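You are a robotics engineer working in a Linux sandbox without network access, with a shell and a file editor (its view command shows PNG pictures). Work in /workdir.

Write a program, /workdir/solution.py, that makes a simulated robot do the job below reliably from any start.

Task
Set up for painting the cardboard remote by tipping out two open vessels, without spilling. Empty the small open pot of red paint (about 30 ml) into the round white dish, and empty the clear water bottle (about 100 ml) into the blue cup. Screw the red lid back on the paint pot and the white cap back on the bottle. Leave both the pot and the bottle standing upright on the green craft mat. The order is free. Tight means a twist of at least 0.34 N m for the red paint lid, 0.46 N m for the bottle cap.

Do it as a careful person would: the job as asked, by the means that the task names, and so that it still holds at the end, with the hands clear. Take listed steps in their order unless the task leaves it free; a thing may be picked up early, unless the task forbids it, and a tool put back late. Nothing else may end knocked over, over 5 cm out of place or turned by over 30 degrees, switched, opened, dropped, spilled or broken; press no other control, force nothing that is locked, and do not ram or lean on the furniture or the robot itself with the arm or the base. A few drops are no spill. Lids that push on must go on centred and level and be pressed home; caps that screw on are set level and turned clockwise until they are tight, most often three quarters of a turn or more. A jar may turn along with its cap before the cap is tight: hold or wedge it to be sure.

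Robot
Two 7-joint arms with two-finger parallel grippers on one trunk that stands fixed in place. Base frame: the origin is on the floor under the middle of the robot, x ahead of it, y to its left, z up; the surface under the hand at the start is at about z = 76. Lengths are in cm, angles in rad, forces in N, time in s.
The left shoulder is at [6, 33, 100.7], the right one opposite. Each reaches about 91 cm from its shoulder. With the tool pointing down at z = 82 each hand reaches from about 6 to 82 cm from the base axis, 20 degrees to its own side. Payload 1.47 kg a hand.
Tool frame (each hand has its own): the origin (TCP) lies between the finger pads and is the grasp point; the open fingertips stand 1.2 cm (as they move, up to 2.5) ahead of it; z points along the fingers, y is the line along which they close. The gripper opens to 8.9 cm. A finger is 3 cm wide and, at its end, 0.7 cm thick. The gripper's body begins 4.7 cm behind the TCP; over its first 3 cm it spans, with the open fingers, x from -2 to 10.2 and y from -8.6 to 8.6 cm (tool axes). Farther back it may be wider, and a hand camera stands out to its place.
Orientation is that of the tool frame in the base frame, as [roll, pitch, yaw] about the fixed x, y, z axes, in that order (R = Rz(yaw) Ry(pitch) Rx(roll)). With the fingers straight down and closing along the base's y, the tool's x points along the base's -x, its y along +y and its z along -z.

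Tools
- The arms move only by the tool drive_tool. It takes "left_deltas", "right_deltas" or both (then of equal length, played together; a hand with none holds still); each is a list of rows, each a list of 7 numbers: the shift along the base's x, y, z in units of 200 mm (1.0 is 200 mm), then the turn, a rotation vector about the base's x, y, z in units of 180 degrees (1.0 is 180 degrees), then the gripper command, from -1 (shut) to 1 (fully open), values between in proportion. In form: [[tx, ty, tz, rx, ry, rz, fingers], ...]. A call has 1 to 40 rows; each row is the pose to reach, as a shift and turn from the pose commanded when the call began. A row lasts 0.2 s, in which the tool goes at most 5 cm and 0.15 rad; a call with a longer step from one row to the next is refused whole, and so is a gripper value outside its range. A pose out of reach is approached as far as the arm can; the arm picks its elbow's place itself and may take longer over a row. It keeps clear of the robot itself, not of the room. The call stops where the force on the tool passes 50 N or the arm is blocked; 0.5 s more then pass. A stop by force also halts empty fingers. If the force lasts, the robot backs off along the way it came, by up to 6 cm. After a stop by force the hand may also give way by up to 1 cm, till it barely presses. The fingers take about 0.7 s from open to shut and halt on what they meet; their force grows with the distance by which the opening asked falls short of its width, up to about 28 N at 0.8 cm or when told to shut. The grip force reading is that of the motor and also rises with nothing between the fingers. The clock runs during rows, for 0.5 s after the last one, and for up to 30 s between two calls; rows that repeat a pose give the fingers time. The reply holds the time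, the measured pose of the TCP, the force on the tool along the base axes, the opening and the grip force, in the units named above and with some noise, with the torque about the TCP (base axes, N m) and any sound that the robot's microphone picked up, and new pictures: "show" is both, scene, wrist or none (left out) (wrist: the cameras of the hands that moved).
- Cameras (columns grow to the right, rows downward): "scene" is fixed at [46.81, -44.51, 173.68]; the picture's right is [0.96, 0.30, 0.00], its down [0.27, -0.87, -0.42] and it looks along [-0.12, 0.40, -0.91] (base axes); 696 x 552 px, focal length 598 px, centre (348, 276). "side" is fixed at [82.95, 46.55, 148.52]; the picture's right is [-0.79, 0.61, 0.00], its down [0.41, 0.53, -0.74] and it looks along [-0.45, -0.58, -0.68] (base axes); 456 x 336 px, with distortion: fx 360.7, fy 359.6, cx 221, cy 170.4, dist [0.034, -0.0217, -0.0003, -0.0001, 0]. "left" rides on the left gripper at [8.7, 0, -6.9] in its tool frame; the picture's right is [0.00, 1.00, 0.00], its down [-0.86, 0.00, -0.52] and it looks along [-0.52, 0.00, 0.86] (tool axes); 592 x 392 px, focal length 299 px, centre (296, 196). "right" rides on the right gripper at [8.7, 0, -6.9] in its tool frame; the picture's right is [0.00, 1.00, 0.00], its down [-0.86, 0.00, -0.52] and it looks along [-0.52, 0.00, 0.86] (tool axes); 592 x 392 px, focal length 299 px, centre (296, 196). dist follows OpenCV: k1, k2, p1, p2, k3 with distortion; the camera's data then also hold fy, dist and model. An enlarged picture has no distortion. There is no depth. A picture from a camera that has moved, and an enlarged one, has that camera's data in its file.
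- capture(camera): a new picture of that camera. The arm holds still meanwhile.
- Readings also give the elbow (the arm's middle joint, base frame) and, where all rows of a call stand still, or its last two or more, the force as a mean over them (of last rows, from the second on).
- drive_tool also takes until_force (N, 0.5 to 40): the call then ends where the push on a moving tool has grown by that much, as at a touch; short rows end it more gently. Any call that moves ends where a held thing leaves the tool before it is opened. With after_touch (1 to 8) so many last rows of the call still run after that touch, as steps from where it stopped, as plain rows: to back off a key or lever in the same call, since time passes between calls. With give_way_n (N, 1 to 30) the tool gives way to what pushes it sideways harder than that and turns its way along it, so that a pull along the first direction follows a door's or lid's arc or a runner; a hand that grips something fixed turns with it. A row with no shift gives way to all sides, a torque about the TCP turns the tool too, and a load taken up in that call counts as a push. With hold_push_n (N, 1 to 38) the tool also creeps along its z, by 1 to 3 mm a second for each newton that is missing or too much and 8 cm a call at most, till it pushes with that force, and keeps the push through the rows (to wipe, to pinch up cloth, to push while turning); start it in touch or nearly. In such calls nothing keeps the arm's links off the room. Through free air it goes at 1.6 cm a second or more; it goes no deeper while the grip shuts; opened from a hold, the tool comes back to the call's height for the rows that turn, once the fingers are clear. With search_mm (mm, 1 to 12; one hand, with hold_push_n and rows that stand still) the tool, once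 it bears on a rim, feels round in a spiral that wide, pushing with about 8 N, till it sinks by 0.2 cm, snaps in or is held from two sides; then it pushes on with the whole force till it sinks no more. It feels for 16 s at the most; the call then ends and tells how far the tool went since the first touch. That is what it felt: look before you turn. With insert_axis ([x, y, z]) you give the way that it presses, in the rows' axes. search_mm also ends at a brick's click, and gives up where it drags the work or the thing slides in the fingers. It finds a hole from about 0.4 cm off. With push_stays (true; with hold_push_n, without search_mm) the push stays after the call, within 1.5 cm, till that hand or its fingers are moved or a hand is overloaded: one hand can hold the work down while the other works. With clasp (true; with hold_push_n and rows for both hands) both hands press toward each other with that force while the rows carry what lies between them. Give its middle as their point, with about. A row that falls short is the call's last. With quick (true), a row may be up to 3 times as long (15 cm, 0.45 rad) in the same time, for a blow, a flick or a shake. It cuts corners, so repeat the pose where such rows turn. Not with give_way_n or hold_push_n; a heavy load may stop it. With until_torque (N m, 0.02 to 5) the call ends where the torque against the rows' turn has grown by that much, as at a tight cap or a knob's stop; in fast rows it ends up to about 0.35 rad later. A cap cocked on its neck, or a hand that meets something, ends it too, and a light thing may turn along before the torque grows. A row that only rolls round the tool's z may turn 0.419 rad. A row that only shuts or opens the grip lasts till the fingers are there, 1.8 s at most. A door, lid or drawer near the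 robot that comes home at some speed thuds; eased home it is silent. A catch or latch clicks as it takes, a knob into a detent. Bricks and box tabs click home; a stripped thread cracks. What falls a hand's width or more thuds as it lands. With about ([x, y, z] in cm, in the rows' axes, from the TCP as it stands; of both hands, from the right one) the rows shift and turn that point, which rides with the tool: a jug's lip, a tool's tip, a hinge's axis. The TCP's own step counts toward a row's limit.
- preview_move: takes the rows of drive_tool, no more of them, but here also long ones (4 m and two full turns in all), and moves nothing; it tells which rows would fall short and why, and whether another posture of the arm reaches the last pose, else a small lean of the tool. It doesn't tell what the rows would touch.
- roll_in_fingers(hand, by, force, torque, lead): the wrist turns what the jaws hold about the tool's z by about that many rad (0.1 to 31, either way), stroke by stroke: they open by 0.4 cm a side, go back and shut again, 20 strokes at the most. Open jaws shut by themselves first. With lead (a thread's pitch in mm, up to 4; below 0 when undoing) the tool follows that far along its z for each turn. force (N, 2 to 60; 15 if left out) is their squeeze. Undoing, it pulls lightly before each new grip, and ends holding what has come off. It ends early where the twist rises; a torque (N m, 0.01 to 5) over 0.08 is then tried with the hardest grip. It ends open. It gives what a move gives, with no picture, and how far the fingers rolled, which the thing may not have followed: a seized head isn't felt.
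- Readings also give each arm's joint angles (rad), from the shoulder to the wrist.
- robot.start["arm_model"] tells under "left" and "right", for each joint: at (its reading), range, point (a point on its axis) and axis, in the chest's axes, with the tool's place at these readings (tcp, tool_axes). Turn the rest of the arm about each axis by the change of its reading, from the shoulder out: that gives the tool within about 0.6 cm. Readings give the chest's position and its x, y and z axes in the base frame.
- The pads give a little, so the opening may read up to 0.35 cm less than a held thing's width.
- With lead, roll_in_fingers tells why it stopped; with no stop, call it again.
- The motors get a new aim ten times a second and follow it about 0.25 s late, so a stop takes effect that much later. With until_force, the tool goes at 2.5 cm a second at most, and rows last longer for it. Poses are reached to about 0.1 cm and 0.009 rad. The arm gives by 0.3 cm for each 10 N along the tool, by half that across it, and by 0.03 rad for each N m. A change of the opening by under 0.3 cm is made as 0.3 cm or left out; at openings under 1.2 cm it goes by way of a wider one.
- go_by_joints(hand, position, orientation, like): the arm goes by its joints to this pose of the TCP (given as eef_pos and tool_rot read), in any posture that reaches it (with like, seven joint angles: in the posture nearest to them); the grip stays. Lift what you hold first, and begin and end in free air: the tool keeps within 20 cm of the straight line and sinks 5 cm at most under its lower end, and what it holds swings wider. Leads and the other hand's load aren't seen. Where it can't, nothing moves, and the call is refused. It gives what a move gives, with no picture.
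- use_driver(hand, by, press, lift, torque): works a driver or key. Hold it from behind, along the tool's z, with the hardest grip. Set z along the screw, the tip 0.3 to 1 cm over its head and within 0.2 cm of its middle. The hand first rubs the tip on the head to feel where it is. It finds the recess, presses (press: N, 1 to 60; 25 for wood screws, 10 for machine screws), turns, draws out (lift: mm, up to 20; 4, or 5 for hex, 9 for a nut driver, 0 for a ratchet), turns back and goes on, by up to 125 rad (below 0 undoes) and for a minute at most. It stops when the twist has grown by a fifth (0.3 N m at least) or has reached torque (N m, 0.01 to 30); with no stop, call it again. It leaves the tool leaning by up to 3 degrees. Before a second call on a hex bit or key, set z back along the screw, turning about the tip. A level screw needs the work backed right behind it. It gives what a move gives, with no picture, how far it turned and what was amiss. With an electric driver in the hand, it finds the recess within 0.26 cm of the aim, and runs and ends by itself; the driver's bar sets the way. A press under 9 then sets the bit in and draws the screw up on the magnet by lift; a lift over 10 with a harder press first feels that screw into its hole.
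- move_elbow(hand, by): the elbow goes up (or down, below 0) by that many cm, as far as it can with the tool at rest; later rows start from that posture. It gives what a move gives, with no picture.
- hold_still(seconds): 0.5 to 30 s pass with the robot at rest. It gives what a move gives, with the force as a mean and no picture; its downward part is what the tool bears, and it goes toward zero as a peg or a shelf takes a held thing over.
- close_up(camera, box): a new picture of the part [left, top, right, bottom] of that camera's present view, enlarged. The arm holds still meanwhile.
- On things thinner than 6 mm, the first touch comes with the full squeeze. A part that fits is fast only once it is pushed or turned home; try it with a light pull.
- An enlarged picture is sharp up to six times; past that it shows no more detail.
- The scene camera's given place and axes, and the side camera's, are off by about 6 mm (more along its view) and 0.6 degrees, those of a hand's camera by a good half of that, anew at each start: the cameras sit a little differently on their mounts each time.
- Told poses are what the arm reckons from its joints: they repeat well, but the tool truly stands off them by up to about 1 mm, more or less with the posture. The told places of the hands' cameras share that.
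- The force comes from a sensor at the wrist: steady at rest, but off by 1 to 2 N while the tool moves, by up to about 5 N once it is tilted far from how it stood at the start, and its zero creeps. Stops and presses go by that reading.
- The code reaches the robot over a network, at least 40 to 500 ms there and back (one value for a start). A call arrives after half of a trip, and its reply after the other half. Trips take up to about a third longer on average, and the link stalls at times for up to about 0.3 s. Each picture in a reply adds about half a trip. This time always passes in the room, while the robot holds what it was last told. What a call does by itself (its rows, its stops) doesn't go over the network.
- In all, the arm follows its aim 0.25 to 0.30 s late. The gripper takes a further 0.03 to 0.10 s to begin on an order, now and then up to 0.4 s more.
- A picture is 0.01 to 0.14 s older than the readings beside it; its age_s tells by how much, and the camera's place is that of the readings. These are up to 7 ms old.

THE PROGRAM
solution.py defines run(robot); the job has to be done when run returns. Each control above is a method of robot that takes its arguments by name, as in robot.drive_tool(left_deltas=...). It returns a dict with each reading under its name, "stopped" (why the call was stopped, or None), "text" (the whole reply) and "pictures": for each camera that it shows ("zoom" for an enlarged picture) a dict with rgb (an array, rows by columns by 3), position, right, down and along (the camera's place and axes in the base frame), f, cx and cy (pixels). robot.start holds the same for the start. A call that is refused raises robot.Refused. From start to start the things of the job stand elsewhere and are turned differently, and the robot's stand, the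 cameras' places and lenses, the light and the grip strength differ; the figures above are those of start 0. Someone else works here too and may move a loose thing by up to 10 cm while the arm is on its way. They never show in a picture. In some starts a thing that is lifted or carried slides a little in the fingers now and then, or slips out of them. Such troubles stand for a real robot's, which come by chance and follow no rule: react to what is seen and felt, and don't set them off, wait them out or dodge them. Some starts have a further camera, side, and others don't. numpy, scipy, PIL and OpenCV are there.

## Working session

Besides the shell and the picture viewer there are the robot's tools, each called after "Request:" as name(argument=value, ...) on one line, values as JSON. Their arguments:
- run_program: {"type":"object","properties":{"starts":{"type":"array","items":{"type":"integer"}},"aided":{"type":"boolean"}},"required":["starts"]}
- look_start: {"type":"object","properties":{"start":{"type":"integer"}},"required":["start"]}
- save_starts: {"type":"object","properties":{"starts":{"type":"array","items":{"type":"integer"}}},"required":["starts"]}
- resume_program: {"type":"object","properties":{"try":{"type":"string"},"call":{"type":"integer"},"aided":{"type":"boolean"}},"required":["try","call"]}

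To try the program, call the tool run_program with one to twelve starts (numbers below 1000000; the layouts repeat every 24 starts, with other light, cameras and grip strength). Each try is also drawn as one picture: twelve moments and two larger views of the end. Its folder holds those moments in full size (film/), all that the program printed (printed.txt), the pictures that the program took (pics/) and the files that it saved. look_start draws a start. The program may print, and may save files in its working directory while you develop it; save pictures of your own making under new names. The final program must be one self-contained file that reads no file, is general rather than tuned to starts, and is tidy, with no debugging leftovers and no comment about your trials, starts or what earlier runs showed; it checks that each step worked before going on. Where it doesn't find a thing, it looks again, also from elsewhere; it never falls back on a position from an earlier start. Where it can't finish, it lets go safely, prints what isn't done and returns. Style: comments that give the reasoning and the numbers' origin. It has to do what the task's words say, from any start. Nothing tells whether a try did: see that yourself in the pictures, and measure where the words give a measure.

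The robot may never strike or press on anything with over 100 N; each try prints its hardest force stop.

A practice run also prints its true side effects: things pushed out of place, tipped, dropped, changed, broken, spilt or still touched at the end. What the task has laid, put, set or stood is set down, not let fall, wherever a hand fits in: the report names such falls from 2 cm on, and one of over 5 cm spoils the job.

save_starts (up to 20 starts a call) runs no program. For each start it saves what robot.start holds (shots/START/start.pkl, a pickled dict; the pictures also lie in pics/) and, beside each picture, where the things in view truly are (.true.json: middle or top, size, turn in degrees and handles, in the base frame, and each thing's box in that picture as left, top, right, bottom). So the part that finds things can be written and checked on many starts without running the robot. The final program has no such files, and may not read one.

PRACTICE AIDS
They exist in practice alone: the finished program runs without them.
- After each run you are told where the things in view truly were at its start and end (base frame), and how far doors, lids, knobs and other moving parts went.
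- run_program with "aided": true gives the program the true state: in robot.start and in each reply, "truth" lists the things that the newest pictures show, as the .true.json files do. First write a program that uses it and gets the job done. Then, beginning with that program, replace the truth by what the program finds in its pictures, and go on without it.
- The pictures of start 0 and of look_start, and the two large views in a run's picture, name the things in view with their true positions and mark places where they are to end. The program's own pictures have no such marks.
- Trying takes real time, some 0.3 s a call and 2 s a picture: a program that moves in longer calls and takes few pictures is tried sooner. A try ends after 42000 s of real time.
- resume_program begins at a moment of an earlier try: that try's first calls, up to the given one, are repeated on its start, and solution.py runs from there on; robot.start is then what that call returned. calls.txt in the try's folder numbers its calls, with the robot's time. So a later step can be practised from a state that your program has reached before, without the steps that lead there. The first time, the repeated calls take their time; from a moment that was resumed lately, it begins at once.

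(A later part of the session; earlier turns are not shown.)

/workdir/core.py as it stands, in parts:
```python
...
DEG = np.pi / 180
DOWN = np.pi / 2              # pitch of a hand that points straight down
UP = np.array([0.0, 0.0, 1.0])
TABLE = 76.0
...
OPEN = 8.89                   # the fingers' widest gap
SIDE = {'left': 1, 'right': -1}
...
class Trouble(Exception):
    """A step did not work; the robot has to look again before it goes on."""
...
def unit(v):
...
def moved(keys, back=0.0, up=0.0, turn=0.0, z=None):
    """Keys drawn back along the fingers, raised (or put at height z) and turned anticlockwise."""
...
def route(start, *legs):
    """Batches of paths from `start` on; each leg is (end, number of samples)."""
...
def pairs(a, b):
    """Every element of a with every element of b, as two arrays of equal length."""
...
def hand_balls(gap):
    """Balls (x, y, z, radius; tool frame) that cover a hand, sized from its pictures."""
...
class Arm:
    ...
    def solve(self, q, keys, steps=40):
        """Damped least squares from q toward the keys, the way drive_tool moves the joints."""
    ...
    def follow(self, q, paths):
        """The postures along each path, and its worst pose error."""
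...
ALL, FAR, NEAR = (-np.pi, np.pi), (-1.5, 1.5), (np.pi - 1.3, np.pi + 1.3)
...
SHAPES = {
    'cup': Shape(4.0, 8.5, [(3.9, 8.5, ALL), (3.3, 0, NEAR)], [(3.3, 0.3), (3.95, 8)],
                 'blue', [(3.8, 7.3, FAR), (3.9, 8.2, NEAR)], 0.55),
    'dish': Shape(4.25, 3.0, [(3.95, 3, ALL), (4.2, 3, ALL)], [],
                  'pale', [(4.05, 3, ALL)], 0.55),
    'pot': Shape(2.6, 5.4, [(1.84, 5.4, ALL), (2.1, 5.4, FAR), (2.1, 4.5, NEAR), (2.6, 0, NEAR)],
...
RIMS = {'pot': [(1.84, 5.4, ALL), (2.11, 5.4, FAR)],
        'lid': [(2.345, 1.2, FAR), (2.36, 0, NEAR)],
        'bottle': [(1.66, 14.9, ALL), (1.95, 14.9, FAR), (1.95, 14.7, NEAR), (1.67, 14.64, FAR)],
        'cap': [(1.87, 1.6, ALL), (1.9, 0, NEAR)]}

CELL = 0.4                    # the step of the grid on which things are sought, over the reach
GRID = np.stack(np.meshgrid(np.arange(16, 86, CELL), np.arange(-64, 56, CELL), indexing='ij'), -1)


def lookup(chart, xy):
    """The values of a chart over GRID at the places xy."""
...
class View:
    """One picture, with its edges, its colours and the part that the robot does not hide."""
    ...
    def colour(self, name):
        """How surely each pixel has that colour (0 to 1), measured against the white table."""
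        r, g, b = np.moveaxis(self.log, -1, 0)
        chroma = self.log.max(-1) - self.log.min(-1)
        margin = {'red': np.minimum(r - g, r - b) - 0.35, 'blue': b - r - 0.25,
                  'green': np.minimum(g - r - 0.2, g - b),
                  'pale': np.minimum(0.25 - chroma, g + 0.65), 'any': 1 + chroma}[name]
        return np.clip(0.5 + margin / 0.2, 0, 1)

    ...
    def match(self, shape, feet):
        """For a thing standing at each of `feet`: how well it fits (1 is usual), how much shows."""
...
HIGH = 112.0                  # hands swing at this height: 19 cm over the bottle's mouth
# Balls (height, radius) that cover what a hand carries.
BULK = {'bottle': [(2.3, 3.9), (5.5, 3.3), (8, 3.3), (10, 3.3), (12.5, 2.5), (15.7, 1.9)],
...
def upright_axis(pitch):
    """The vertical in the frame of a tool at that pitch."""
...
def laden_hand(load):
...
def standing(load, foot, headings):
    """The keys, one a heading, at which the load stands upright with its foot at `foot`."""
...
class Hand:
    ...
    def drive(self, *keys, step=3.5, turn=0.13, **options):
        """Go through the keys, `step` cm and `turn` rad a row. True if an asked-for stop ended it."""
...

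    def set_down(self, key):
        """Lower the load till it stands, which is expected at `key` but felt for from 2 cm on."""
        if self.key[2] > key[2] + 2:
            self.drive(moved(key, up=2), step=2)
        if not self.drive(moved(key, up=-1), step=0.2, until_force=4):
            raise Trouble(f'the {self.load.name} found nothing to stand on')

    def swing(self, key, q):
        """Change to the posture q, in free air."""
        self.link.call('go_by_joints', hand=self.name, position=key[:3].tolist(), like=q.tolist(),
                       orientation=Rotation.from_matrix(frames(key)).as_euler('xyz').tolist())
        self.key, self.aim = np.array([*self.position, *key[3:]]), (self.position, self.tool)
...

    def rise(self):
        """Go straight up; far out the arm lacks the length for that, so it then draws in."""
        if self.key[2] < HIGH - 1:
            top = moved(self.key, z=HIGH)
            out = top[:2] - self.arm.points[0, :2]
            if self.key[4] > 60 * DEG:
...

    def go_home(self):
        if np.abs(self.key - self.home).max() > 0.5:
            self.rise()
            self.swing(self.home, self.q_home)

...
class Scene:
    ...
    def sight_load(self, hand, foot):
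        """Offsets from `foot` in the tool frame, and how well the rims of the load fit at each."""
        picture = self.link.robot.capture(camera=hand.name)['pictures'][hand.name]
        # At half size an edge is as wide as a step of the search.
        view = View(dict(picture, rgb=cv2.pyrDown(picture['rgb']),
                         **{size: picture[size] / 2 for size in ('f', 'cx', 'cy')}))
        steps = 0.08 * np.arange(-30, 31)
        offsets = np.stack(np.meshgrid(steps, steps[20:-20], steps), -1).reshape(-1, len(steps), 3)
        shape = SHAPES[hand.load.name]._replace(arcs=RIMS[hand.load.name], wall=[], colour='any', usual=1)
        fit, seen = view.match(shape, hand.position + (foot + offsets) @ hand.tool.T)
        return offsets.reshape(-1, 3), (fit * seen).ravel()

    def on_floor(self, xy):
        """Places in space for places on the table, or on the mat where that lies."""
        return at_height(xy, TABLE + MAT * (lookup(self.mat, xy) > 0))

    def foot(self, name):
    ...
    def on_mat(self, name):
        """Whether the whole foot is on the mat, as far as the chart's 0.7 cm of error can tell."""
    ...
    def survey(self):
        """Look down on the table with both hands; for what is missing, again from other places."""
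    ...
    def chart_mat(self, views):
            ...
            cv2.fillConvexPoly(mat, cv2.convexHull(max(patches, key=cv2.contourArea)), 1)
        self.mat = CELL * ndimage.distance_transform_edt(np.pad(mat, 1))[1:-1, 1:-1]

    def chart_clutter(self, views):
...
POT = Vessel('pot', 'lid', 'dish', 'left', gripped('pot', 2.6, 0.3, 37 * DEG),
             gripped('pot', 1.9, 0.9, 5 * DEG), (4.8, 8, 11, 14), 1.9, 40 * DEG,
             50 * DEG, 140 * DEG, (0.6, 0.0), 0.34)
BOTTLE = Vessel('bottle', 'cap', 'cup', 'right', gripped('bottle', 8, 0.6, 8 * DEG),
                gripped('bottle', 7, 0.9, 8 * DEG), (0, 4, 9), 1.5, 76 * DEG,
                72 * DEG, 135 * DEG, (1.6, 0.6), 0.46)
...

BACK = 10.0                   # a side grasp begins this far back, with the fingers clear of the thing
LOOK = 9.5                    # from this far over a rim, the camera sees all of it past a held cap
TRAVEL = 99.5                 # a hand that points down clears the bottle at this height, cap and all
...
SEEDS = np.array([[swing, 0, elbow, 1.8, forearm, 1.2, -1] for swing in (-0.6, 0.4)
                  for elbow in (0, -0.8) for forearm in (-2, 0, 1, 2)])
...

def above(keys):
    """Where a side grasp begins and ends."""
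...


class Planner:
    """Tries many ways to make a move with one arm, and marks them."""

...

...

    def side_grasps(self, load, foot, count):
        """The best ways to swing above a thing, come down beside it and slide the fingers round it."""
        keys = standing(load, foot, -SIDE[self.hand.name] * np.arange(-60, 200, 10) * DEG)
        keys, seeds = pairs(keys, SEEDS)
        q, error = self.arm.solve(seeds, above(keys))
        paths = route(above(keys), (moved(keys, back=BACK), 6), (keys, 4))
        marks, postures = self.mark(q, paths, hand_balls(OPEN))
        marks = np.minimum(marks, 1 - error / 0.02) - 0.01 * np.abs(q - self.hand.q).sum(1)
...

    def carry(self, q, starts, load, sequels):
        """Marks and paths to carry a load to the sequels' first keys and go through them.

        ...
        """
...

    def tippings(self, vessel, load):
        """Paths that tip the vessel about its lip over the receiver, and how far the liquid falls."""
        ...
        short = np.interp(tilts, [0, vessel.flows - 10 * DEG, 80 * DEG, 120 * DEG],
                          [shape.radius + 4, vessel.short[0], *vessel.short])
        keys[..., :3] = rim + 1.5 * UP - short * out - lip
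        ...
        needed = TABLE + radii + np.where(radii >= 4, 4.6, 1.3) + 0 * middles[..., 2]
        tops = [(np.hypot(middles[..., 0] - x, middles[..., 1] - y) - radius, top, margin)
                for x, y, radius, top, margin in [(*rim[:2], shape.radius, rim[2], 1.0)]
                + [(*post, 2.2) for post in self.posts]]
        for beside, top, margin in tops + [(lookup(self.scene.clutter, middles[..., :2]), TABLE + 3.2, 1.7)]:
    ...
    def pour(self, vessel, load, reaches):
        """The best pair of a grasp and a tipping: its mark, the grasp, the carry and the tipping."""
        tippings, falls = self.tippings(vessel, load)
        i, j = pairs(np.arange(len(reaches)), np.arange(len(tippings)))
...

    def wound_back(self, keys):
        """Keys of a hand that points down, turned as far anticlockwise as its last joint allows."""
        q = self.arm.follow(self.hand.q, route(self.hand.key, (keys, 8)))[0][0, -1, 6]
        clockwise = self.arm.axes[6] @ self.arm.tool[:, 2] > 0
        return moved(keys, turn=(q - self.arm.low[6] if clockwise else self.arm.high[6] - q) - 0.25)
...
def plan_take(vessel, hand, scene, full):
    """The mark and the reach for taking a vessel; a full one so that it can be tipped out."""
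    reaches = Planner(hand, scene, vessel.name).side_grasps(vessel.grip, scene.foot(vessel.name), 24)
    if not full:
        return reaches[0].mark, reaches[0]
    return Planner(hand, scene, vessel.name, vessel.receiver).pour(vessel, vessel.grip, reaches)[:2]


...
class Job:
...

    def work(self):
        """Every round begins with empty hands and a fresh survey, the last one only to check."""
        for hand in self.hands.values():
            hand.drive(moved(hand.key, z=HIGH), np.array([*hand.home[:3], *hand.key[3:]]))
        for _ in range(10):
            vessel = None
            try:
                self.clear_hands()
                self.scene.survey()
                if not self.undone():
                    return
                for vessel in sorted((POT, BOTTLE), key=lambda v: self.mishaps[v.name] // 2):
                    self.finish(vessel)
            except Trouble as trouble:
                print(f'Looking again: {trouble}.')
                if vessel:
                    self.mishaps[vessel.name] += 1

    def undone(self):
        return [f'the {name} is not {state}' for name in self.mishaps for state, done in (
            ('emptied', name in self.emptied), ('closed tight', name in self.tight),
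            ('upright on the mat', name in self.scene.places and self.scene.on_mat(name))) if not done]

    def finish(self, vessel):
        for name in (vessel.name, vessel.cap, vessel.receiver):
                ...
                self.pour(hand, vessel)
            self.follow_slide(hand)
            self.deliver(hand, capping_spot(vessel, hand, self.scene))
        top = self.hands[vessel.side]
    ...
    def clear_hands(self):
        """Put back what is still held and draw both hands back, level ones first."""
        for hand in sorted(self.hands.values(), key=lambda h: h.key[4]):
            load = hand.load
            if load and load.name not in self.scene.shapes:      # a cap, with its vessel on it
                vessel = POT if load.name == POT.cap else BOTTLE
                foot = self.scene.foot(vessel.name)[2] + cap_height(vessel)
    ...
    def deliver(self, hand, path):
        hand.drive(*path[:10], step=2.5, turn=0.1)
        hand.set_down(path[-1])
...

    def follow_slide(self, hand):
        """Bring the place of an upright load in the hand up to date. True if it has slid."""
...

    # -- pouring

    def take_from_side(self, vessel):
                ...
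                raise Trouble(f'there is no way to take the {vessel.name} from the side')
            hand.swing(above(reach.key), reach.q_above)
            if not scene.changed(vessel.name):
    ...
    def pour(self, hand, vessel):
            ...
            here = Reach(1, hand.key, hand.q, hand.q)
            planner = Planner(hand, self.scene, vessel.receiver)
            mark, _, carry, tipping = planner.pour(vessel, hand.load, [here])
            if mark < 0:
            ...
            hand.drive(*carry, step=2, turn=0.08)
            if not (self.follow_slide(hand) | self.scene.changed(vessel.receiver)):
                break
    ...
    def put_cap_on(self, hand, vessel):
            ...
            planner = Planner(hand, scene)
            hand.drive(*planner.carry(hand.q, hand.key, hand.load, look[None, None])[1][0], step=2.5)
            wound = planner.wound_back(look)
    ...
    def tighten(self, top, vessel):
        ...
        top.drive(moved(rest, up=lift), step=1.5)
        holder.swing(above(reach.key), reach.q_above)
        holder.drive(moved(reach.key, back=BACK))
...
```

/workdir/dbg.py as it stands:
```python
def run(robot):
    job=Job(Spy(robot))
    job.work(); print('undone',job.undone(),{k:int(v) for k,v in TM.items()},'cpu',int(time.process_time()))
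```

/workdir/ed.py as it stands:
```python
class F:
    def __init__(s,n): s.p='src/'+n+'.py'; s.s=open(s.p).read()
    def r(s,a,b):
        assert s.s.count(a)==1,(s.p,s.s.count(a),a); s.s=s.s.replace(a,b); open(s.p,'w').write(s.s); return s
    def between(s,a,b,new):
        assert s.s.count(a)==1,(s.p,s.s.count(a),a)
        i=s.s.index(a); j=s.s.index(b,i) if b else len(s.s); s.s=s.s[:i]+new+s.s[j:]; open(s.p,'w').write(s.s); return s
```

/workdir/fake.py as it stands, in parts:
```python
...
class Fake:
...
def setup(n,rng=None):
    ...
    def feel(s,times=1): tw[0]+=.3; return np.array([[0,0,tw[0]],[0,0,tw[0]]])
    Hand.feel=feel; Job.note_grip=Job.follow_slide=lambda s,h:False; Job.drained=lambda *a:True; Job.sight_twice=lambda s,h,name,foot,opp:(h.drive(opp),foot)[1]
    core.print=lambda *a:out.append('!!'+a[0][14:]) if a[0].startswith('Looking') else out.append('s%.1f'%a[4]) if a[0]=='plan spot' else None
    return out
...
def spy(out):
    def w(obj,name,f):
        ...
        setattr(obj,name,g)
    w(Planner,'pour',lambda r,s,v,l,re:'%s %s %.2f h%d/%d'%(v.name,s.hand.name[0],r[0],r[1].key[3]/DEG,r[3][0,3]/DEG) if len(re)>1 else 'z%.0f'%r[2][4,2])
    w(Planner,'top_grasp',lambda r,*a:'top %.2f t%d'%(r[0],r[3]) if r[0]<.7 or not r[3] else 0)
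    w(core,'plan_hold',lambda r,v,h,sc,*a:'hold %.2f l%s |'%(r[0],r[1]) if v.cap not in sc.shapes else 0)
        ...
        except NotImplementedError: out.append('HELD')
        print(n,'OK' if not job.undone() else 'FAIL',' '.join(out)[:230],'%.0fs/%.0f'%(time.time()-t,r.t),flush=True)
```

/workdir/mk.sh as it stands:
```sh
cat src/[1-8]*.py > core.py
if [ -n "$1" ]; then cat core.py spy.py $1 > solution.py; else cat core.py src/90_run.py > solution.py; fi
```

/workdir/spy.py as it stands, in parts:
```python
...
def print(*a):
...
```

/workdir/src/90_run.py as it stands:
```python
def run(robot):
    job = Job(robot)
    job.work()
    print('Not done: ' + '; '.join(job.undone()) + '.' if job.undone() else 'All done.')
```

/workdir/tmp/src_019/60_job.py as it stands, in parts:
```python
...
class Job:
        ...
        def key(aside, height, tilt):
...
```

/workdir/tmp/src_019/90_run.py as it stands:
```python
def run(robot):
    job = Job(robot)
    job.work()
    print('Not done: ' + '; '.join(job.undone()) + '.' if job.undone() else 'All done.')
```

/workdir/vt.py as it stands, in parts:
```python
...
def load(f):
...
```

```bash
cd /workdir && cp -r src tmp/src_v22
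python - <<'EOF'
from ed import F
v=F('20_vision')
v.r("""                  'pale': np.minimum(0.25 - chroma, g + 0.65), 'any': 1 + chroma}[name]""",
"""                  'pale': np.minimum(0.25 - chroma, g + 0.65),
                  'lightest': g - cv2.dilate(g, np.ones((9, 9))) + 0.35}[name]""")
v.r("""        'cap': [(1.87, 1.6, ALL), (1.9, 0, NEAR)]}

""","""        'cap': [(1.87, 1.6, ALL), (1.9, 0, NEAR)]}
# What a hand's camera sees of its load. It looks into the pot, whose rim is the lightest ring.
HELD = {name: SHAPES[name]._replace(arcs=arcs, wall=[], usual=1) for name, arcs in RIMS.items()}
HELD['pot'] = HELD['pot']._replace(arcs=[(1.84, 5.4, ALL), (2.11, 5.4, ALL)],
                                   colour='lightest', tints=[(1.98, 5.4, ALL)])

""")
s=F('40_scene')
s.between("        # At half size an edge","    def on_floor",'''        # At half size an edge is as wide as a step of the search.
        view = View(dict(picture, rgb=cv2.pyrDown(picture['rgb']),
                         **{size: picture[size] / 2 for size in ('f', 'cx', 'cy')}),
                    self.white[hand.name])
        name, pitch = hand.load.name, hand.load.pitch
        ahead, aside, up = np.arange(-18, 19), np.arange(-10, 11), np.arange(-48, 21)
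        offsets = (0.08 * np.stack(np.meshgrid(ahead, aside, up), -1).reshape(-1, len(up), 3)
                   @ [upright_axis(pitch - DOWN), [0, 1, 0], upright_axis(pitch)])
        shape = HELD[name] if self.shapes[name] is SHAPES[name] else self.shapes[name]
        fit, seen = view.match(shape, hand.position + (foot + offsets) @ hand.tool.T)
        return offsets.reshape(-1, 3), (fit * seen).ravel()

''')
s.r("""        self.mat = CELL * ndimage.distance_transform_edt(np.pad(mat, 1))[1:-1, 1:-1]
""","""        # A vessel on a corner cuts the hull short, so a chart is kept while the mat lies within it.
        if self.mat is None or mat[self.mat == 0].sum() > 0.05 * mat.sum():
            self.mat = CELL * ndimage.distance_transform_edt(np.pad(mat, 1))[1:-1, 1:-1]
""")
r=F('30_rig')
r.between("    def set_down","    def swing",'''    def set_down(self, key):
        """Lower the load till it stands. That is expected at `key`, but it may have slid by 4 cm."""
        if self.key[2] > key[2] + 4:
            self.drive(moved(key, up=4), step=2)
        if not self.drive(moved(key, up=-3), step=0.2, until_force=4):
            raise Trouble(f'the {self.load.name} found nothing to stand on')

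''')
p=F('50_plan')
p.between("    def carry(self","    def tippings",'''    def arrival(self, q, starts, ends):
        """The postures after going straight from `starts` to `ends`."""
        return self.arm.follow(q, route(starts, (ends, 8)))[0][:, -1]

    def carry(self, load, q, start, end):
        """The mark and the path of the best way to carry a load; its last two keys lower it.

        What slips should fall little, so the load stays low and goes round what is in the way,
        though not toward the table's edge. Failing that, it goes over the dish, cup or bottle.
        """
        raised, bends = pairs(np.array([0, 3, 8.5, 17]), np.arange(-18, 19, 6))
        z = standing(load, (TABLE + 2.5) * UP, 0)[2] + raised
        first, last = (moved([key] * len(z), z=np.maximum(key[2], z)) for key in (start, end))
        via = (first + last) / 2
        via[:, :3] += bends[:, None] * np.cross(UP, unit((end - start)[:3] + 1e-9))
        via[:, 0] = np.maximum(via[:, 0], min(start[0], end[0]))
        paths = route(start, (first, 3), (via, 8), (last, 8), (end, 2))
        marks = self.mark(q, paths, laden_hand(load))[0] - 0.02 * raised - 0.003 * np.abs(bends)
        return marks.max(), paths[np.argmax(marks)]

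    def best_carry(self, load, q, starts, ends, hopes, costs):
        """The mark, number and path of the best of many carries; `hopes` mark what goes with each."""
        best = -np.inf, None, None
        for n in np.argsort(costs - hopes)[:12]:
            if hopes[n] - costs[n] < best[0] + 0.08:
                break
            mark, path = self.carry(load, q[n], starts[n], ends[n])
            if min(mark, hopes[n]) - costs[n] > best[0]:
                best = min(mark, hopes[n]) - costs[n], n, path
        return best

    def delivery(self, foot):
        """The mark and the path to stand the hand's load at `foot`, so that the hand gets out again."""
        hand, turns = self.hand, np.arange(-130, 131, 10) * DEG
        ends = standing(hand.load, foot, hand.key[3] + turns)
        way_out = route(ends, (ends, 1), (moved(ends, back=BACK), 4), (hand.above(ends), 5))
        gap = OPEN if hand.load.pitch < DOWN else hand.gap + 1.6
        hopes = self.mark(self.arrival(hand.q, hand.key, ends), way_out, hand_balls(gap))[0]
        return self.best_carry(hand.load, [hand.q] * len(ends), [hand.key] * len(ends), ends,
                               hopes, 0.02 * np.abs(turns))[::2]

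''')
p.r("[shape.radius + 4, vessel.short[0]","[shape.radius + 6, vessel.short[0]")
p.r("""        tops = [(np.hypot(middles[..., 0] - x, middles[..., 1] - y) - radius, top, margin)
                for x, y, radius, top, margin in [(*rim[:2], shape.radius, rim[2], 1.0)]
""","""        close = np.interp(tilts, [0, 30 * DEG], [2.2, 1.0])
        tops = [(np.hypot(middles[..., 0] - x, middles[..., 1] - y) - radius, top, margin)
                for x, y, radius, top, margin in [(*rim[:2], shape.radius, rim[2], close)]
""")
p.between("        tippings, falls = self.tippings(vessel, load)","    def wound_back",'''        close = Planner(self.hand, self.scene, vessel.name, vessel.receiver)
        tippings, falls = close.tippings(vessel, load)
        i, j = pairs(np.arange(len(reaches)), np.arange(len(tippings)))
        marks, starts, _, q = (np.array(column)[i] for column in zip(*reaches))
        ends = tippings[j, 0]
        hopes = close.mark(self.arrival(q, starts, ends), tippings[j, ::2], laden_hand(load))[0]
        costs = 0.03 * (falls[j] - falls.min()) + 0.03 * np.abs(starts[:, 3] - ends[:, 3])
        mark, n, path = self.best_carry(load, q, starts, ends, np.minimum(marks, hopes), costs)
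        return mark, reaches[i[n]], path, tippings[j[n]]

''')
p.r("""        q = self.arm.follow(self.hand.q, route(self.hand.key, (keys, 8)))[0][0, -1, 6]
""","""        q = self.arrival(self.hand.q, self.hand.key, keys)[0, 6]
""")
p.r("""    reaches = Planner(hand, scene, vessel.name).side_grasps(vessel.grip, scene.foot(vessel.name), 24)
    if not full:
        return reaches[0].mark, reaches[0]
    return Planner(hand, scene, vessel.name, vessel.receiver).pour(vessel, vessel.grip, reaches)[:2]
""","""    planner = Planner(hand, scene, vessel.name)
    reaches = planner.side_grasps(vessel.grip, scene.foot(vessel.name), 24)
    return planner.pour(vessel, vessel.grip, reaches)[:2] if full else (reaches[0].mark, reaches[0])
""")
p.between("def above(keys):","class Planner","")
p.between("    def side_grasps","        marks, postures = self.mark(q, paths, hand_balls(OPEN))",'''    def side_grasps(self, load, foot, count):
        """The best ways to swing above a thing, come down beside it and slide the fingers round it."""
        keys = standing(load, foot, -SIDE[self.hand.name] * np.arange(-60, 200, 10) * DEG)
        keys, seeds = pairs(keys, SEEDS)
        q, error = self.arm.solve(seeds, self.hand.above(keys))
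        paths = route(self.hand.above(keys), (moved(keys, back=BACK), 6), (keys, 4))
''')
p.r("BACK = 10.0                   # a side grasp begins this far back, with the fingers clear of the thing\n","")
r.r("# Balls (height, radius)","BACK = 10.0                   # a side grasp begins this far back, with the fingers clear of the thing\n# Balls (height, radius)")
r.between("    def rise(self):","    def go_home",'''    def above(self, keys, back=BACK):
        """Where a grasp begins and ends. Far out, a hand that points down has to draw in to rise."""
        keys = moved(keys, back=back, z=HIGH)
        out = keys[..., :2] - self.arm.points[0, :2]
        excess = np.maximum(0, np.linalg.norm(out, axis=-1) - 55) * (keys[..., 4] > 60 * DEG)
        keys[..., :2] -= unit(out) * excess[..., None]
        return keys

''')
r.r("""            self.rise()
""","""            if self.key[2] < HIGH - 1:
                self.drive(moved(self.key, z=max(self.key[2], 99)), self.above(self.key, back=0))
""")
j=F('60_job')
j.r("hand.swing(above(","hand.swing(hand.above(").r("holder.swing(above(","holder.swing(holder.above(")
j.r("hand.drive(*path[:10], step=2.5, turn=0.1)","hand.drive(*path[:-2], step=2, turn=0.08)")
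j.r("""            planner = Planner(hand, self.scene, vessel.receiver)
            mark, _, carry, tipping = planner.pour(vessel, hand.load, [here])""","""            mark, _, carry, tipping = Planner(hand, self.scene).pour(vessel, hand.load, [here])""")
j.r("planner.carry(hand.q, hand.key, hand.load, look[None, None])[1][0]","planner.carry(hand.load, hand.q, hand.key, look)[1]")
j.between("    def follow_slide","    # -- pouring",'''    def follow_slide(self, hand, most=np.inf):
        """Bring the place of an upright load in the hand up to date. True if it has slid.

        After a slide of more than `most` the grip is not to be trusted: the load is put back.
        """
        offsets, fit = self.scene.sight_load(hand, hand.load.foot + self.bias)
        # One camera tells distance poorly, so of two like fits the slide straight down is taken.
        aside = np.linalg.norm(np.cross(offsets, upright_axis(hand.load.pitch)), axis=1)
        best = np.argmax(fit - 0.1 * aside)
        print('in hand', hand.load.name, offsets[best], fit[best], fit[np.linalg.norm(offsets, axis=1) < 0.13].max())
        if fit[best] < 0.1 + 1.3 * fit[np.linalg.norm(offsets, axis=1) < 0.13].max():
            return False
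        print('SLID')
        hand.load = hand.load._replace(foot=hand.load.foot + offsets[best] * [1, 0, 1])
        if np.linalg.norm(offsets[best]) > most:
            raise Trouble(f'the {hand.load.name} has slid in the {hand.name} hand')
        return True

''')
j.r("if not (self.follow_slide(hand) | self.scene.changed","if not (self.follow_slide(hand, 1) | self.scene.changed")
j.r("""            self.follow_slide(hand)
            if foot is not None:""","""            self.follow_slide(hand, 0.3)
            if foot is not None:""")
j.between("    def work(self):","    def finish",'''    def work(self):
        """Every round begins with empty hands and a fresh survey, the last one only to check."""
        for rounds_left in range(11, -1, -1):
            vessel = None
            try:
                self.clear_hands()
                self.scene.survey()
                waiting = [v for v in (POT, BOTTLE) if self.undone(v) and self.mishaps[v.name] < 6]
                if not waiting or not rounds_left:
                    return
                for vessel in sorted(waiting, key=lambda v: self.mishaps[v.name] // 2):
                    self.finish(vessel)
            except Trouble as trouble:
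                print(f'Looking again: {trouble}.')
                if vessel:
                    self.mishaps[vessel.name] += 1

    def undone(self, *vessels):
        names, scene = [vessel.name for vessel in vessels], self.scene
        return [f'the {name} is not {state}' for name in names for state, done in (
            ('emptied', name in self.emptied), ('closed tight', name in self.tight),
            ('upright on the mat', name in scene.places and scene.on_mat(name))) if not done]

''')
j.r("""        \"\"\"Put back what is still held and draw both hands back, level ones first.\"\"\"
""","""        \"\"\"Put back what is still held and draw both hands back, level ones first.\"\"\"
        if self.link.now is self.link.start:                     # they begin too close to swing
            for hand in self.hands.values():
                hand.drive(moved(hand.key, z=HIGH), np.array([*hand.home[:3], *hand.key[3:]]))
""")
open('src/90_run.py','w').write('''def run(robot):
    job = Job(robot)
    job.work()
    undone = job.undone(POT, BOTTLE)
    print(f'Not done: {"; ".join(undone)}.' if undone else 'All done.')
''')
for f in ('fake.py','dbg.py'):
    t=open(f).read().replace('undone()','undone(POT,BOTTLE)').replace("lambda s,h:False; Job.drained","lambda s,h,*a:False; Job.drained").replace("'z%.0f'%r[2][4,2]","'z%.0f/%.2f'%(r[2][10,2],r[0])"); open(f,'w').write(t)
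t=open('fake.py').read().replace("    w(Planner,'top_grasp'","    w(Job,'deliver',lambda r,s,h,p:'dz%.0f'%p[10,2])\n    w(Planner,'top_grasp'").replace("out.append('s%.1f'%a[4])","None"); open('fake.py','w').write(t)
EOF
sh mk.sh dbg.py; cat par.sh; sh par.sh fake.py $(seq 0 23)
```

```text
export OMP_NUM_THREADS=1 OPENBLAS_NUM_THREADS=1; sh mk.sh; f=$1; shift
echo "$@" | tr ' ' '\n' | xargs -P2 -n3 python $f | sort -n
0 OK pot l 0.96 h-59/-115 z81/0.96 dz81 hold 0.90 l8 | bottle r 0.96 h70/85 z89/0.96 dz95 hold 0.82 l4 | 8s/348
1 OK pot l 0.92 h-90/-85 z84/0.92 dz84 hold 0.86 l4.8 | bottle r 0.96 h80/115 z87/0.98 dz87 hold 0.88 l4 | 5s/351
2 OK pot l 0.96 h-90/-100 z81/0.95 dz81 hold 0.88 l8 | bottle r 0.97 h70/85 z87/0.99 dz95 hold 0.89 l4 | 8s/347
3 OK pot l 0.98 h-70/-85 z81/0.99 dz90 top 0.95 t0 hold 0.80 l4.8 | bottle r 0.95 h70/115 z87/0.96 dz95 hold 0.89 l4 | 5s/342
4 OK pot l 0.95 h-80/-100 z82/0.96 dz82 hold 0.71 l8 | bottle r 0.63 h59/115 z104/0.63 dz95 hold 0.88 l4 | 6s/349
5 OK pot l 0.99 h-80/-85 z81/0.99 dz90 hold 0.80 l4.8 | bottle r 0.97 h70/100 z87/0.98 dz87 hold 0.89 l4 | 7s/346
6 OK pot l 0.90 h50/20 z82/0.98 dz84 hold 0.87 l4.8 | bottle r -0.02 h119/160 bottle l 0.77 h-110/-130 z90/0.86 dz87 hold 0.73 l0 | 8s/342
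7 OK pot l 0.99 h-80/-85 z81/0.99 dz84 hold 0.86 l4.8 | bottle r 0.96 h59/100 z87/0.98 dz95 hold 0.88 l4 | 7s/358
8 OK pot l 0.93 h20/20 z81/1.00 dz81 hold 0.87 l4.8 | bottle r 0.93 h70/160 z87/0.95 dz87 hold 0.89 l0 | 5s/342
9 OK pot l 0.98 h-80/-70 z81/0.99 dz84 hold 0.86 l4.8 | bottle r 0.98 h100/100 z87/1.00 dz90 hold 0.88 l4 | 6s/348
10 OK pot l 0.85 h-80/-145 z82/0.86 dz84 hold 0.86 l4.8 | bottle r 0.98 h100/100 z87/1.00 dz87 hold 0.89 l4 | 5s/344
11 OK pot l 0.99 h-100/-100 z81/0.99 dz84 hold 0.87 l4.8 | bottle r 0.93 h40/130 z87/0.95 dz87 hold 0.88 l4 | 6s/347
12 OK pot l 0.40 h-130/-115 pot r 0.96 h119/130 z82/0.99 dz82 top 0.68 t-1 hold 0.78 l4.8 | bottle r 0.96 h100/130 z87/0.98 dz87 hold 0.98 l0 | 16s/341
13 OK pot l 0.98 h-100/-100 z81/1.00 dz90 hold 0.87 l4.8 | bottle r 0.95 h150/160 z87/0.96 dz87 hold 0.84 l4 | 7s/340
14 OK pot l 0.95 h-90/-115 z82/0.95 dz84 top 0.95 t0 hold 0.87 l4.8 | bottle r 0.95 h70/130 z87/0.97 dz87 hold 0.95 l0 | 6s/340
15 OK pot l 0.97 h-90/-100 z82/0.98 dz82 hold 0.86 l4.8 | bottle r 0.97 h70/100 z87/0.98 dz95 hold 0.83 l4 | 8s/348
16 OK pot l 0.96 h-100/-100 z82/0.97 dz82 hold 0.67 l8 | bottle r 0.96 h70/115 z87/0.96 dz90 hold 0.95 l0 | 4s/337
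17 OK pot l 0.98 h-70/-85 z82/0.99 dz84 hold 0.83 l4.8 | bottle r 0.97 h90/85 z87/1.00 dz90 hold 0.88 l4 | 5s/346
18 OK pot l 0.95 h-80/-130 z81/0.96 dz81 hold 0.86 l4.8 | bottle r 0.96 h70/115 z87/0.98 dz90 hold 0.88 l4 | 5s/345
19 OK pot l 0.95 h-80/-70 z81/0.95 dz84 hold 0.86 l4.8 | bottle r 0.96 h90/130 z87/0.98 dz90 hold 0.84 l4 | 6s/348
20 FAIL pot l -0.13 h50/-40 pot r -0.46 h40/115 !! there is no way to take the pot from the side. pot l -0.13 h50/-40 pot r -0.46 h40/115 !! there is no way to take the pot from the side. bottle r 0.39 h100/160 bottle l 0.88 h-119/-160 z9 18s/158
21 OK pot l 0.92 h-29/-100 z82/0.92 dz84 hold 0.83 l4.8 | bottle r 0.96 h59/100 z87/0.98 dz95 hold 0.96 l0 | 5s/348
22 OK pot l 0.98 h-90/-100 z81/0.99 dz84 hold 0.87 l4.8 | bottle r 0.95 h59/115 z87/0.97 dz90 hold 0.87 l4 | 6s/342
23 OK pot l 0.92 h-100/-85 z81/0.94 dz84 hold 0.87 l4.8 | bottle r 0.30 h170/160 bottle l 0.97 h-110/-115 z87/0.97 dz95 hold 0.89 l4 | 10s/349
```

```bash
cd /workdir && python - <<'EOF'
import json
L=json.load(open('layouts.json'))
for n in (20,4,0,2): print(n,L[str(n)])
EOF
cat > t_l20.py <<'EOF'
from fake import *
n=int(sys.argv[1]); out=setup(n); r=Fake(n); job=Job(r); job.clear_hands(); sc=job.scene
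for hn in SIDE:
    h=job.hands[hn]; P=Planner(h,sc,'pot'); R=P.side_grasps(POT.grip,sc.foot('pot'),24)
    print([(round(x.mark,2),int(x.key[3]/DEG)) for x in R])
    o=P.carry
    def c(*a): r=o(*a); print('  carry',round(r[0],2),a[2],a[3]); return r
    P.carry=c; print(P.pour(POT,POT.grip,R)[0])
EOF
python t_l20.py 20 | sed 's/np.float64//g'
```

```text
20 {'pot': [45.1, 26.3], 'lid': [29.1, 16.7], 'dish': [26.2, -4.3], 'bottle': [41.3, -15.2], 'cap': [52.0, -23.4], 'cup': [28.1, -18.0], 'mat': [53.4, 2.9]}
4 {'pot': [42.8, 33.0], 'lid': [36.7, 18.6], 'dish': [43.8, 3.3], 'bottle': [58.3, -33.8], 'cap': [62.723885117231916, -19.48841560639029], 'cup': [39.3, -19.0], 'mat': [70.28615540727728, 6.142465534536132]}
0 {'pot': [53.4, 16.5], 'lid': [37.6, 18.8], 'dish': [35.5, -10.9], 'bottle': [35.8, -36.9], 'cap': [59.5, -21.8], 'cup': [51.5, -6.5], 'mat': [69.7, 2.9]}
2 {'pot': [32.7, 28.3], 'lid': [36.1, 18.2], 'dish': [41.5, -3.1], 'bottle': [45.8, -28.2], 'cap': [63.0, -19.3], 'cup': [47.7, -13.9], 'mat': [70.10045731186945, 6.922194247827132]}
[((0.93), 40), ((0.93), 40), ((0.93), 40), ((0.93), 40), ((0.93), 40), ((0.93), 40), ((0.93), 40), ((0.93), 40), ((0.93), 40), ((0.93), 40), ((0.93), 29), ((0.93), 40), ((0.93), 40), ((0.93), 40), ((0.93), 40), ((0.93), 29), ((0.84), 50), ((0.83), 50), ((0.83), 50), ((0.83), 50), ((0.83), 50), ((0.83), 50), ((0.83), 50), ((0.83), 50)]
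  carry -0.08 [44.95 26.12 78.78  0.87  0.65  0.  ] [23.91  7.81 81.38 -0.7   0.65  0.  ]
-0.12692064155735253
[((0.93), 40), ((0.93), 29), ((0.93), 40), ((0.93), 29), ((0.93), 29), ((0.92), 40), ((0.92), 40), ((0.92), 40), ((0.92), 40), ((0.92), 29), ((0.92), 29), ((0.92), 29), ((0.92), 29), ((0.91), 29), ((0.89), 20), ((0.89), 20), ((0.89), 20), ((0.89), 20), ((0.89), 20), ((0.89), 20), ((0.89), 20), ((0.89), 20), ((0.89), 20), ((0.88), 40)]
  carry -0.2 [44.89 26.18 78.78  0.52  0.65  0.  ] [ 23.15 -16.24  90.59   2.01   0.65   0.  ]
  carry -0.93 [44.89 26.18 78.78  0.52  0.65  0.  ] [14.26 -1.25 81.38  0.44  0.65  0.  ]
  carry -0.93 [44.89 26.18 78.78  0.52  0.65  0.  ] [14.26 -1.25 81.38  0.44  0.65  0.  ]
  carry -0.16 [44.92 26.15 78.78  0.7   0.65  0.  ] [ 23.15 -16.24  90.59   2.01   0.65   0.  ]
-0.4636821969612718
```

```bash
cd /workdir && python - <<'EOF'
from ed import F
p=F('50_plan')
p.r("""        best = np.argsort(-marks)[:120]
""","""        ranks = np.argsort(np.argsort(-marks.reshape(-1, len(SEEDS)))).ravel()
        best = np.flatnonzero(ranks < 4)
""")
p.r("""        order = np.argsort(-marks)[:count]
""","""        order = np.argsort(0.2 * ranks[best] - marks)[:count]     # many headings, not many postures
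""")
p.between("        raised, bends = pairs(","        paths = route(start, (first, 3)",'''        raised, bends, gone, turned = (a.reshape(-1, 1) for a in np.meshgrid(
            [0, 3, 8.5, 17], [-20, -12, -6, 0, 6, 12, 20], [0.1, 0.5], [0, 0.5, 1]))
        z = standing(load, (TABLE + 2.5) * UP, 0)[2] + raised[:, 0]
        first, last = (moved([key] * len(z), z=np.maximum(key[2], z)) for key in (start, end))
        via = first + (last - first) * np.hstack([gone] * 3 + [turned] * 3)
        via[:, :3] += bends * np.cross(UP, unit((end - start)[:3] + 1e-9))
        via[:, 0] = np.maximum(via[:, 0], min(start[0], end[0]))
''')
p.r("""        marks = self.mark(q, paths, laden_hand(load))[0] - 0.02 * raised - 0.003 * np.abs(bends)
""","""        costs = 0.025 * raised + 0.003 * np.abs(bends) + 0.02 * np.abs(gone - turned)
        marks = self.mark(q, paths, laden_hand(load))[0] - costs[:, 0]
""")
EOF
sh par.sh fake.py $(seq 0 23)
```

```text
0 OK pot l 0.96 h-59/-115 z81/0.96 dz81 hold 0.90 l8 | bottle r 0.96 h70/85 z89/0.96 dz90 hold 0.82 l4 | 10s/348
1 OK pot l 0.90 h-90/-85 z84/0.90 dz84 hold 0.86 l4.8 | bottle r 0.96 h80/115 z87/0.98 dz87 hold 0.88 l4 | 8s/351
2 OK pot l 0.96 h-90/-100 z81/0.95 dz81 hold 0.88 l8 | bottle r 0.97 h70/85 z87/0.99 dz95 hold 0.89 l4 | 11s/347
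3 OK pot l 0.98 h-70/-85 z81/0.99 dz84 top 0.95 t0 hold 0.80 l4.8 | bottle r 0.95 h70/115 z87/0.96 dz87 hold 0.89 l4 | 7s/342
4 OK pot l 0.95 h-80/-100 z82/0.96 dz82 hold 0.71 l8 | bottle r -0.13 h70/100 bottle l 0.56 h-80/-115 z104/0.56 dz87 hold 0.88 l4 | 14s/348
5 OK pot l 0.99 h-70/-70 z82/0.99 dz84 hold 0.86 l4.8 | bottle r 0.97 h70/100 z87/0.98 dz87 hold 0.89 l4 | 9s/348
6 OK pot l 0.90 h50/20 z82/0.98 dz84 hold 0.87 l4.8 | bottle r -0.01 h130/160 bottle l 0.83 h-110/-145 z90/0.84 dz87 hold 0.69 l0 | 16s/342
7 OK pot l 0.99 h-80/-85 z81/0.99 dz84 hold 0.86 l4.8 | bottle r 0.96 h59/100 z87/0.98 dz90 hold 0.88 l4 | 7s/356
8 OK pot l 0.92 h10/20 z81/0.99 dz81 hold 0.87 l4.8 | bottle r 0.93 h70/160 z87/0.95 dz87 hold 0.89 l0 | 6s/341
9 OK pot l 0.98 h-80/-70 z81/0.99 dz84 hold 0.86 l4.8 | bottle r 0.98 h100/100 z87/1.00 dz87 hold 0.88 l4 | 8s/345
10 OK pot l 0.85 h-80/-145 z82/0.86 dz82 hold 0.86 l4.8 | bottle r 0.98 h100/100 z87/1.00 dz87 hold 0.89 l4 | 6s/340
11 OK pot l 0.99 h-100/-100 z81/0.99 dz84 hold 0.88 l4.8 | bottle r 0.93 h50/145 z87/0.95 dz87 hold 0.88 l4 | 7s/347
12 OK pot l 0.39 h-130/-85 pot r 0.96 h119/130 z81/0.99 dz82 top 0.68 t-1 hold 0.86 l4.8 | bottle r 0.96 h100/130 z87/0.98 dz87 hold 0.96 l0 | 24s/333
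13 OK pot l 0.98 h-100/-100 z81/1.00 dz84 hold 0.87 l4.8 | bottle r 0.94 h160/160 z87/0.94 dz87 hold 0.84 l4 | 8s/340
14 OK pot l 0.95 h-90/-115 z82/0.95 dz83 top 0.95 t0 hold 0.87 l4.8 | bottle r 0.95 h59/130 z87/0.96 dz87 hold 0.88 l4 | 8s/338
15 OK pot l 0.97 h-90/-100 z82/0.98 dz82 hold 0.86 l4.8 | bottle r 0.97 h70/100 z87/0.98 dz87 hold 0.83 l4 | 8s/345
16 OK pot l 0.97 h-100/-115 z82/0.97 dz82 hold 0.67 l8 | bottle r 0.96 h70/115 z87/0.96 dz87 hold 0.95 l0 | 5s/333
17 OK pot l 0.98 h-70/-85 z82/0.99 dz84 hold 0.83 l4.8 | bottle r 0.97 h90/85 z87/1.00 dz87 hold 0.88 l4 | 7s/345
18 OK pot l 0.95 h-80/-130 z81/0.96 dz81 hold 0.86 l4.8 | bottle r 0.96 h70/115 z87/0.98 dz90 hold 0.88 l4 | 7s/345
19 OK pot l 0.95 h-80/-70 z81/0.95 dz84 hold 0.86 l4.8 | bottle r 0.96 h90/130 z87/0.98 dz87 hold 0.88 l4 | 8s/344
20 OK pot l 0.79 h-50/-115 z81/0.88 dz81 hold 0.85 l4.8 | bottle r 0.65 h90/160 z87/0.95 dz87 hold 0.96 l0 | 7s/322
21 OK pot l 0.92 h-29/-100 z82/0.92 dz83 hold 0.83 l4.8 | bottle r 0.96 h59/100 z87/0.98 dz87 hold 0.95 l0 | 8s/340
22 OK pot l 0.98 h-90/-100 z81/0.99 dz84 hold 0.87 l4.8 | bottle r 0.95 h59/115 z87/0.97 dz87 hold 0.87 l4 | 7s/339
23 OK pot l 0.92 h-100/-85 z81/0.94 dz84 hold 0.87 l4.8 | bottle r 0.01 h170/145 bottle l 0.98 h-110/-115 z87/0.98 dz95 hold 0.89 l4 | 21s/350
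```

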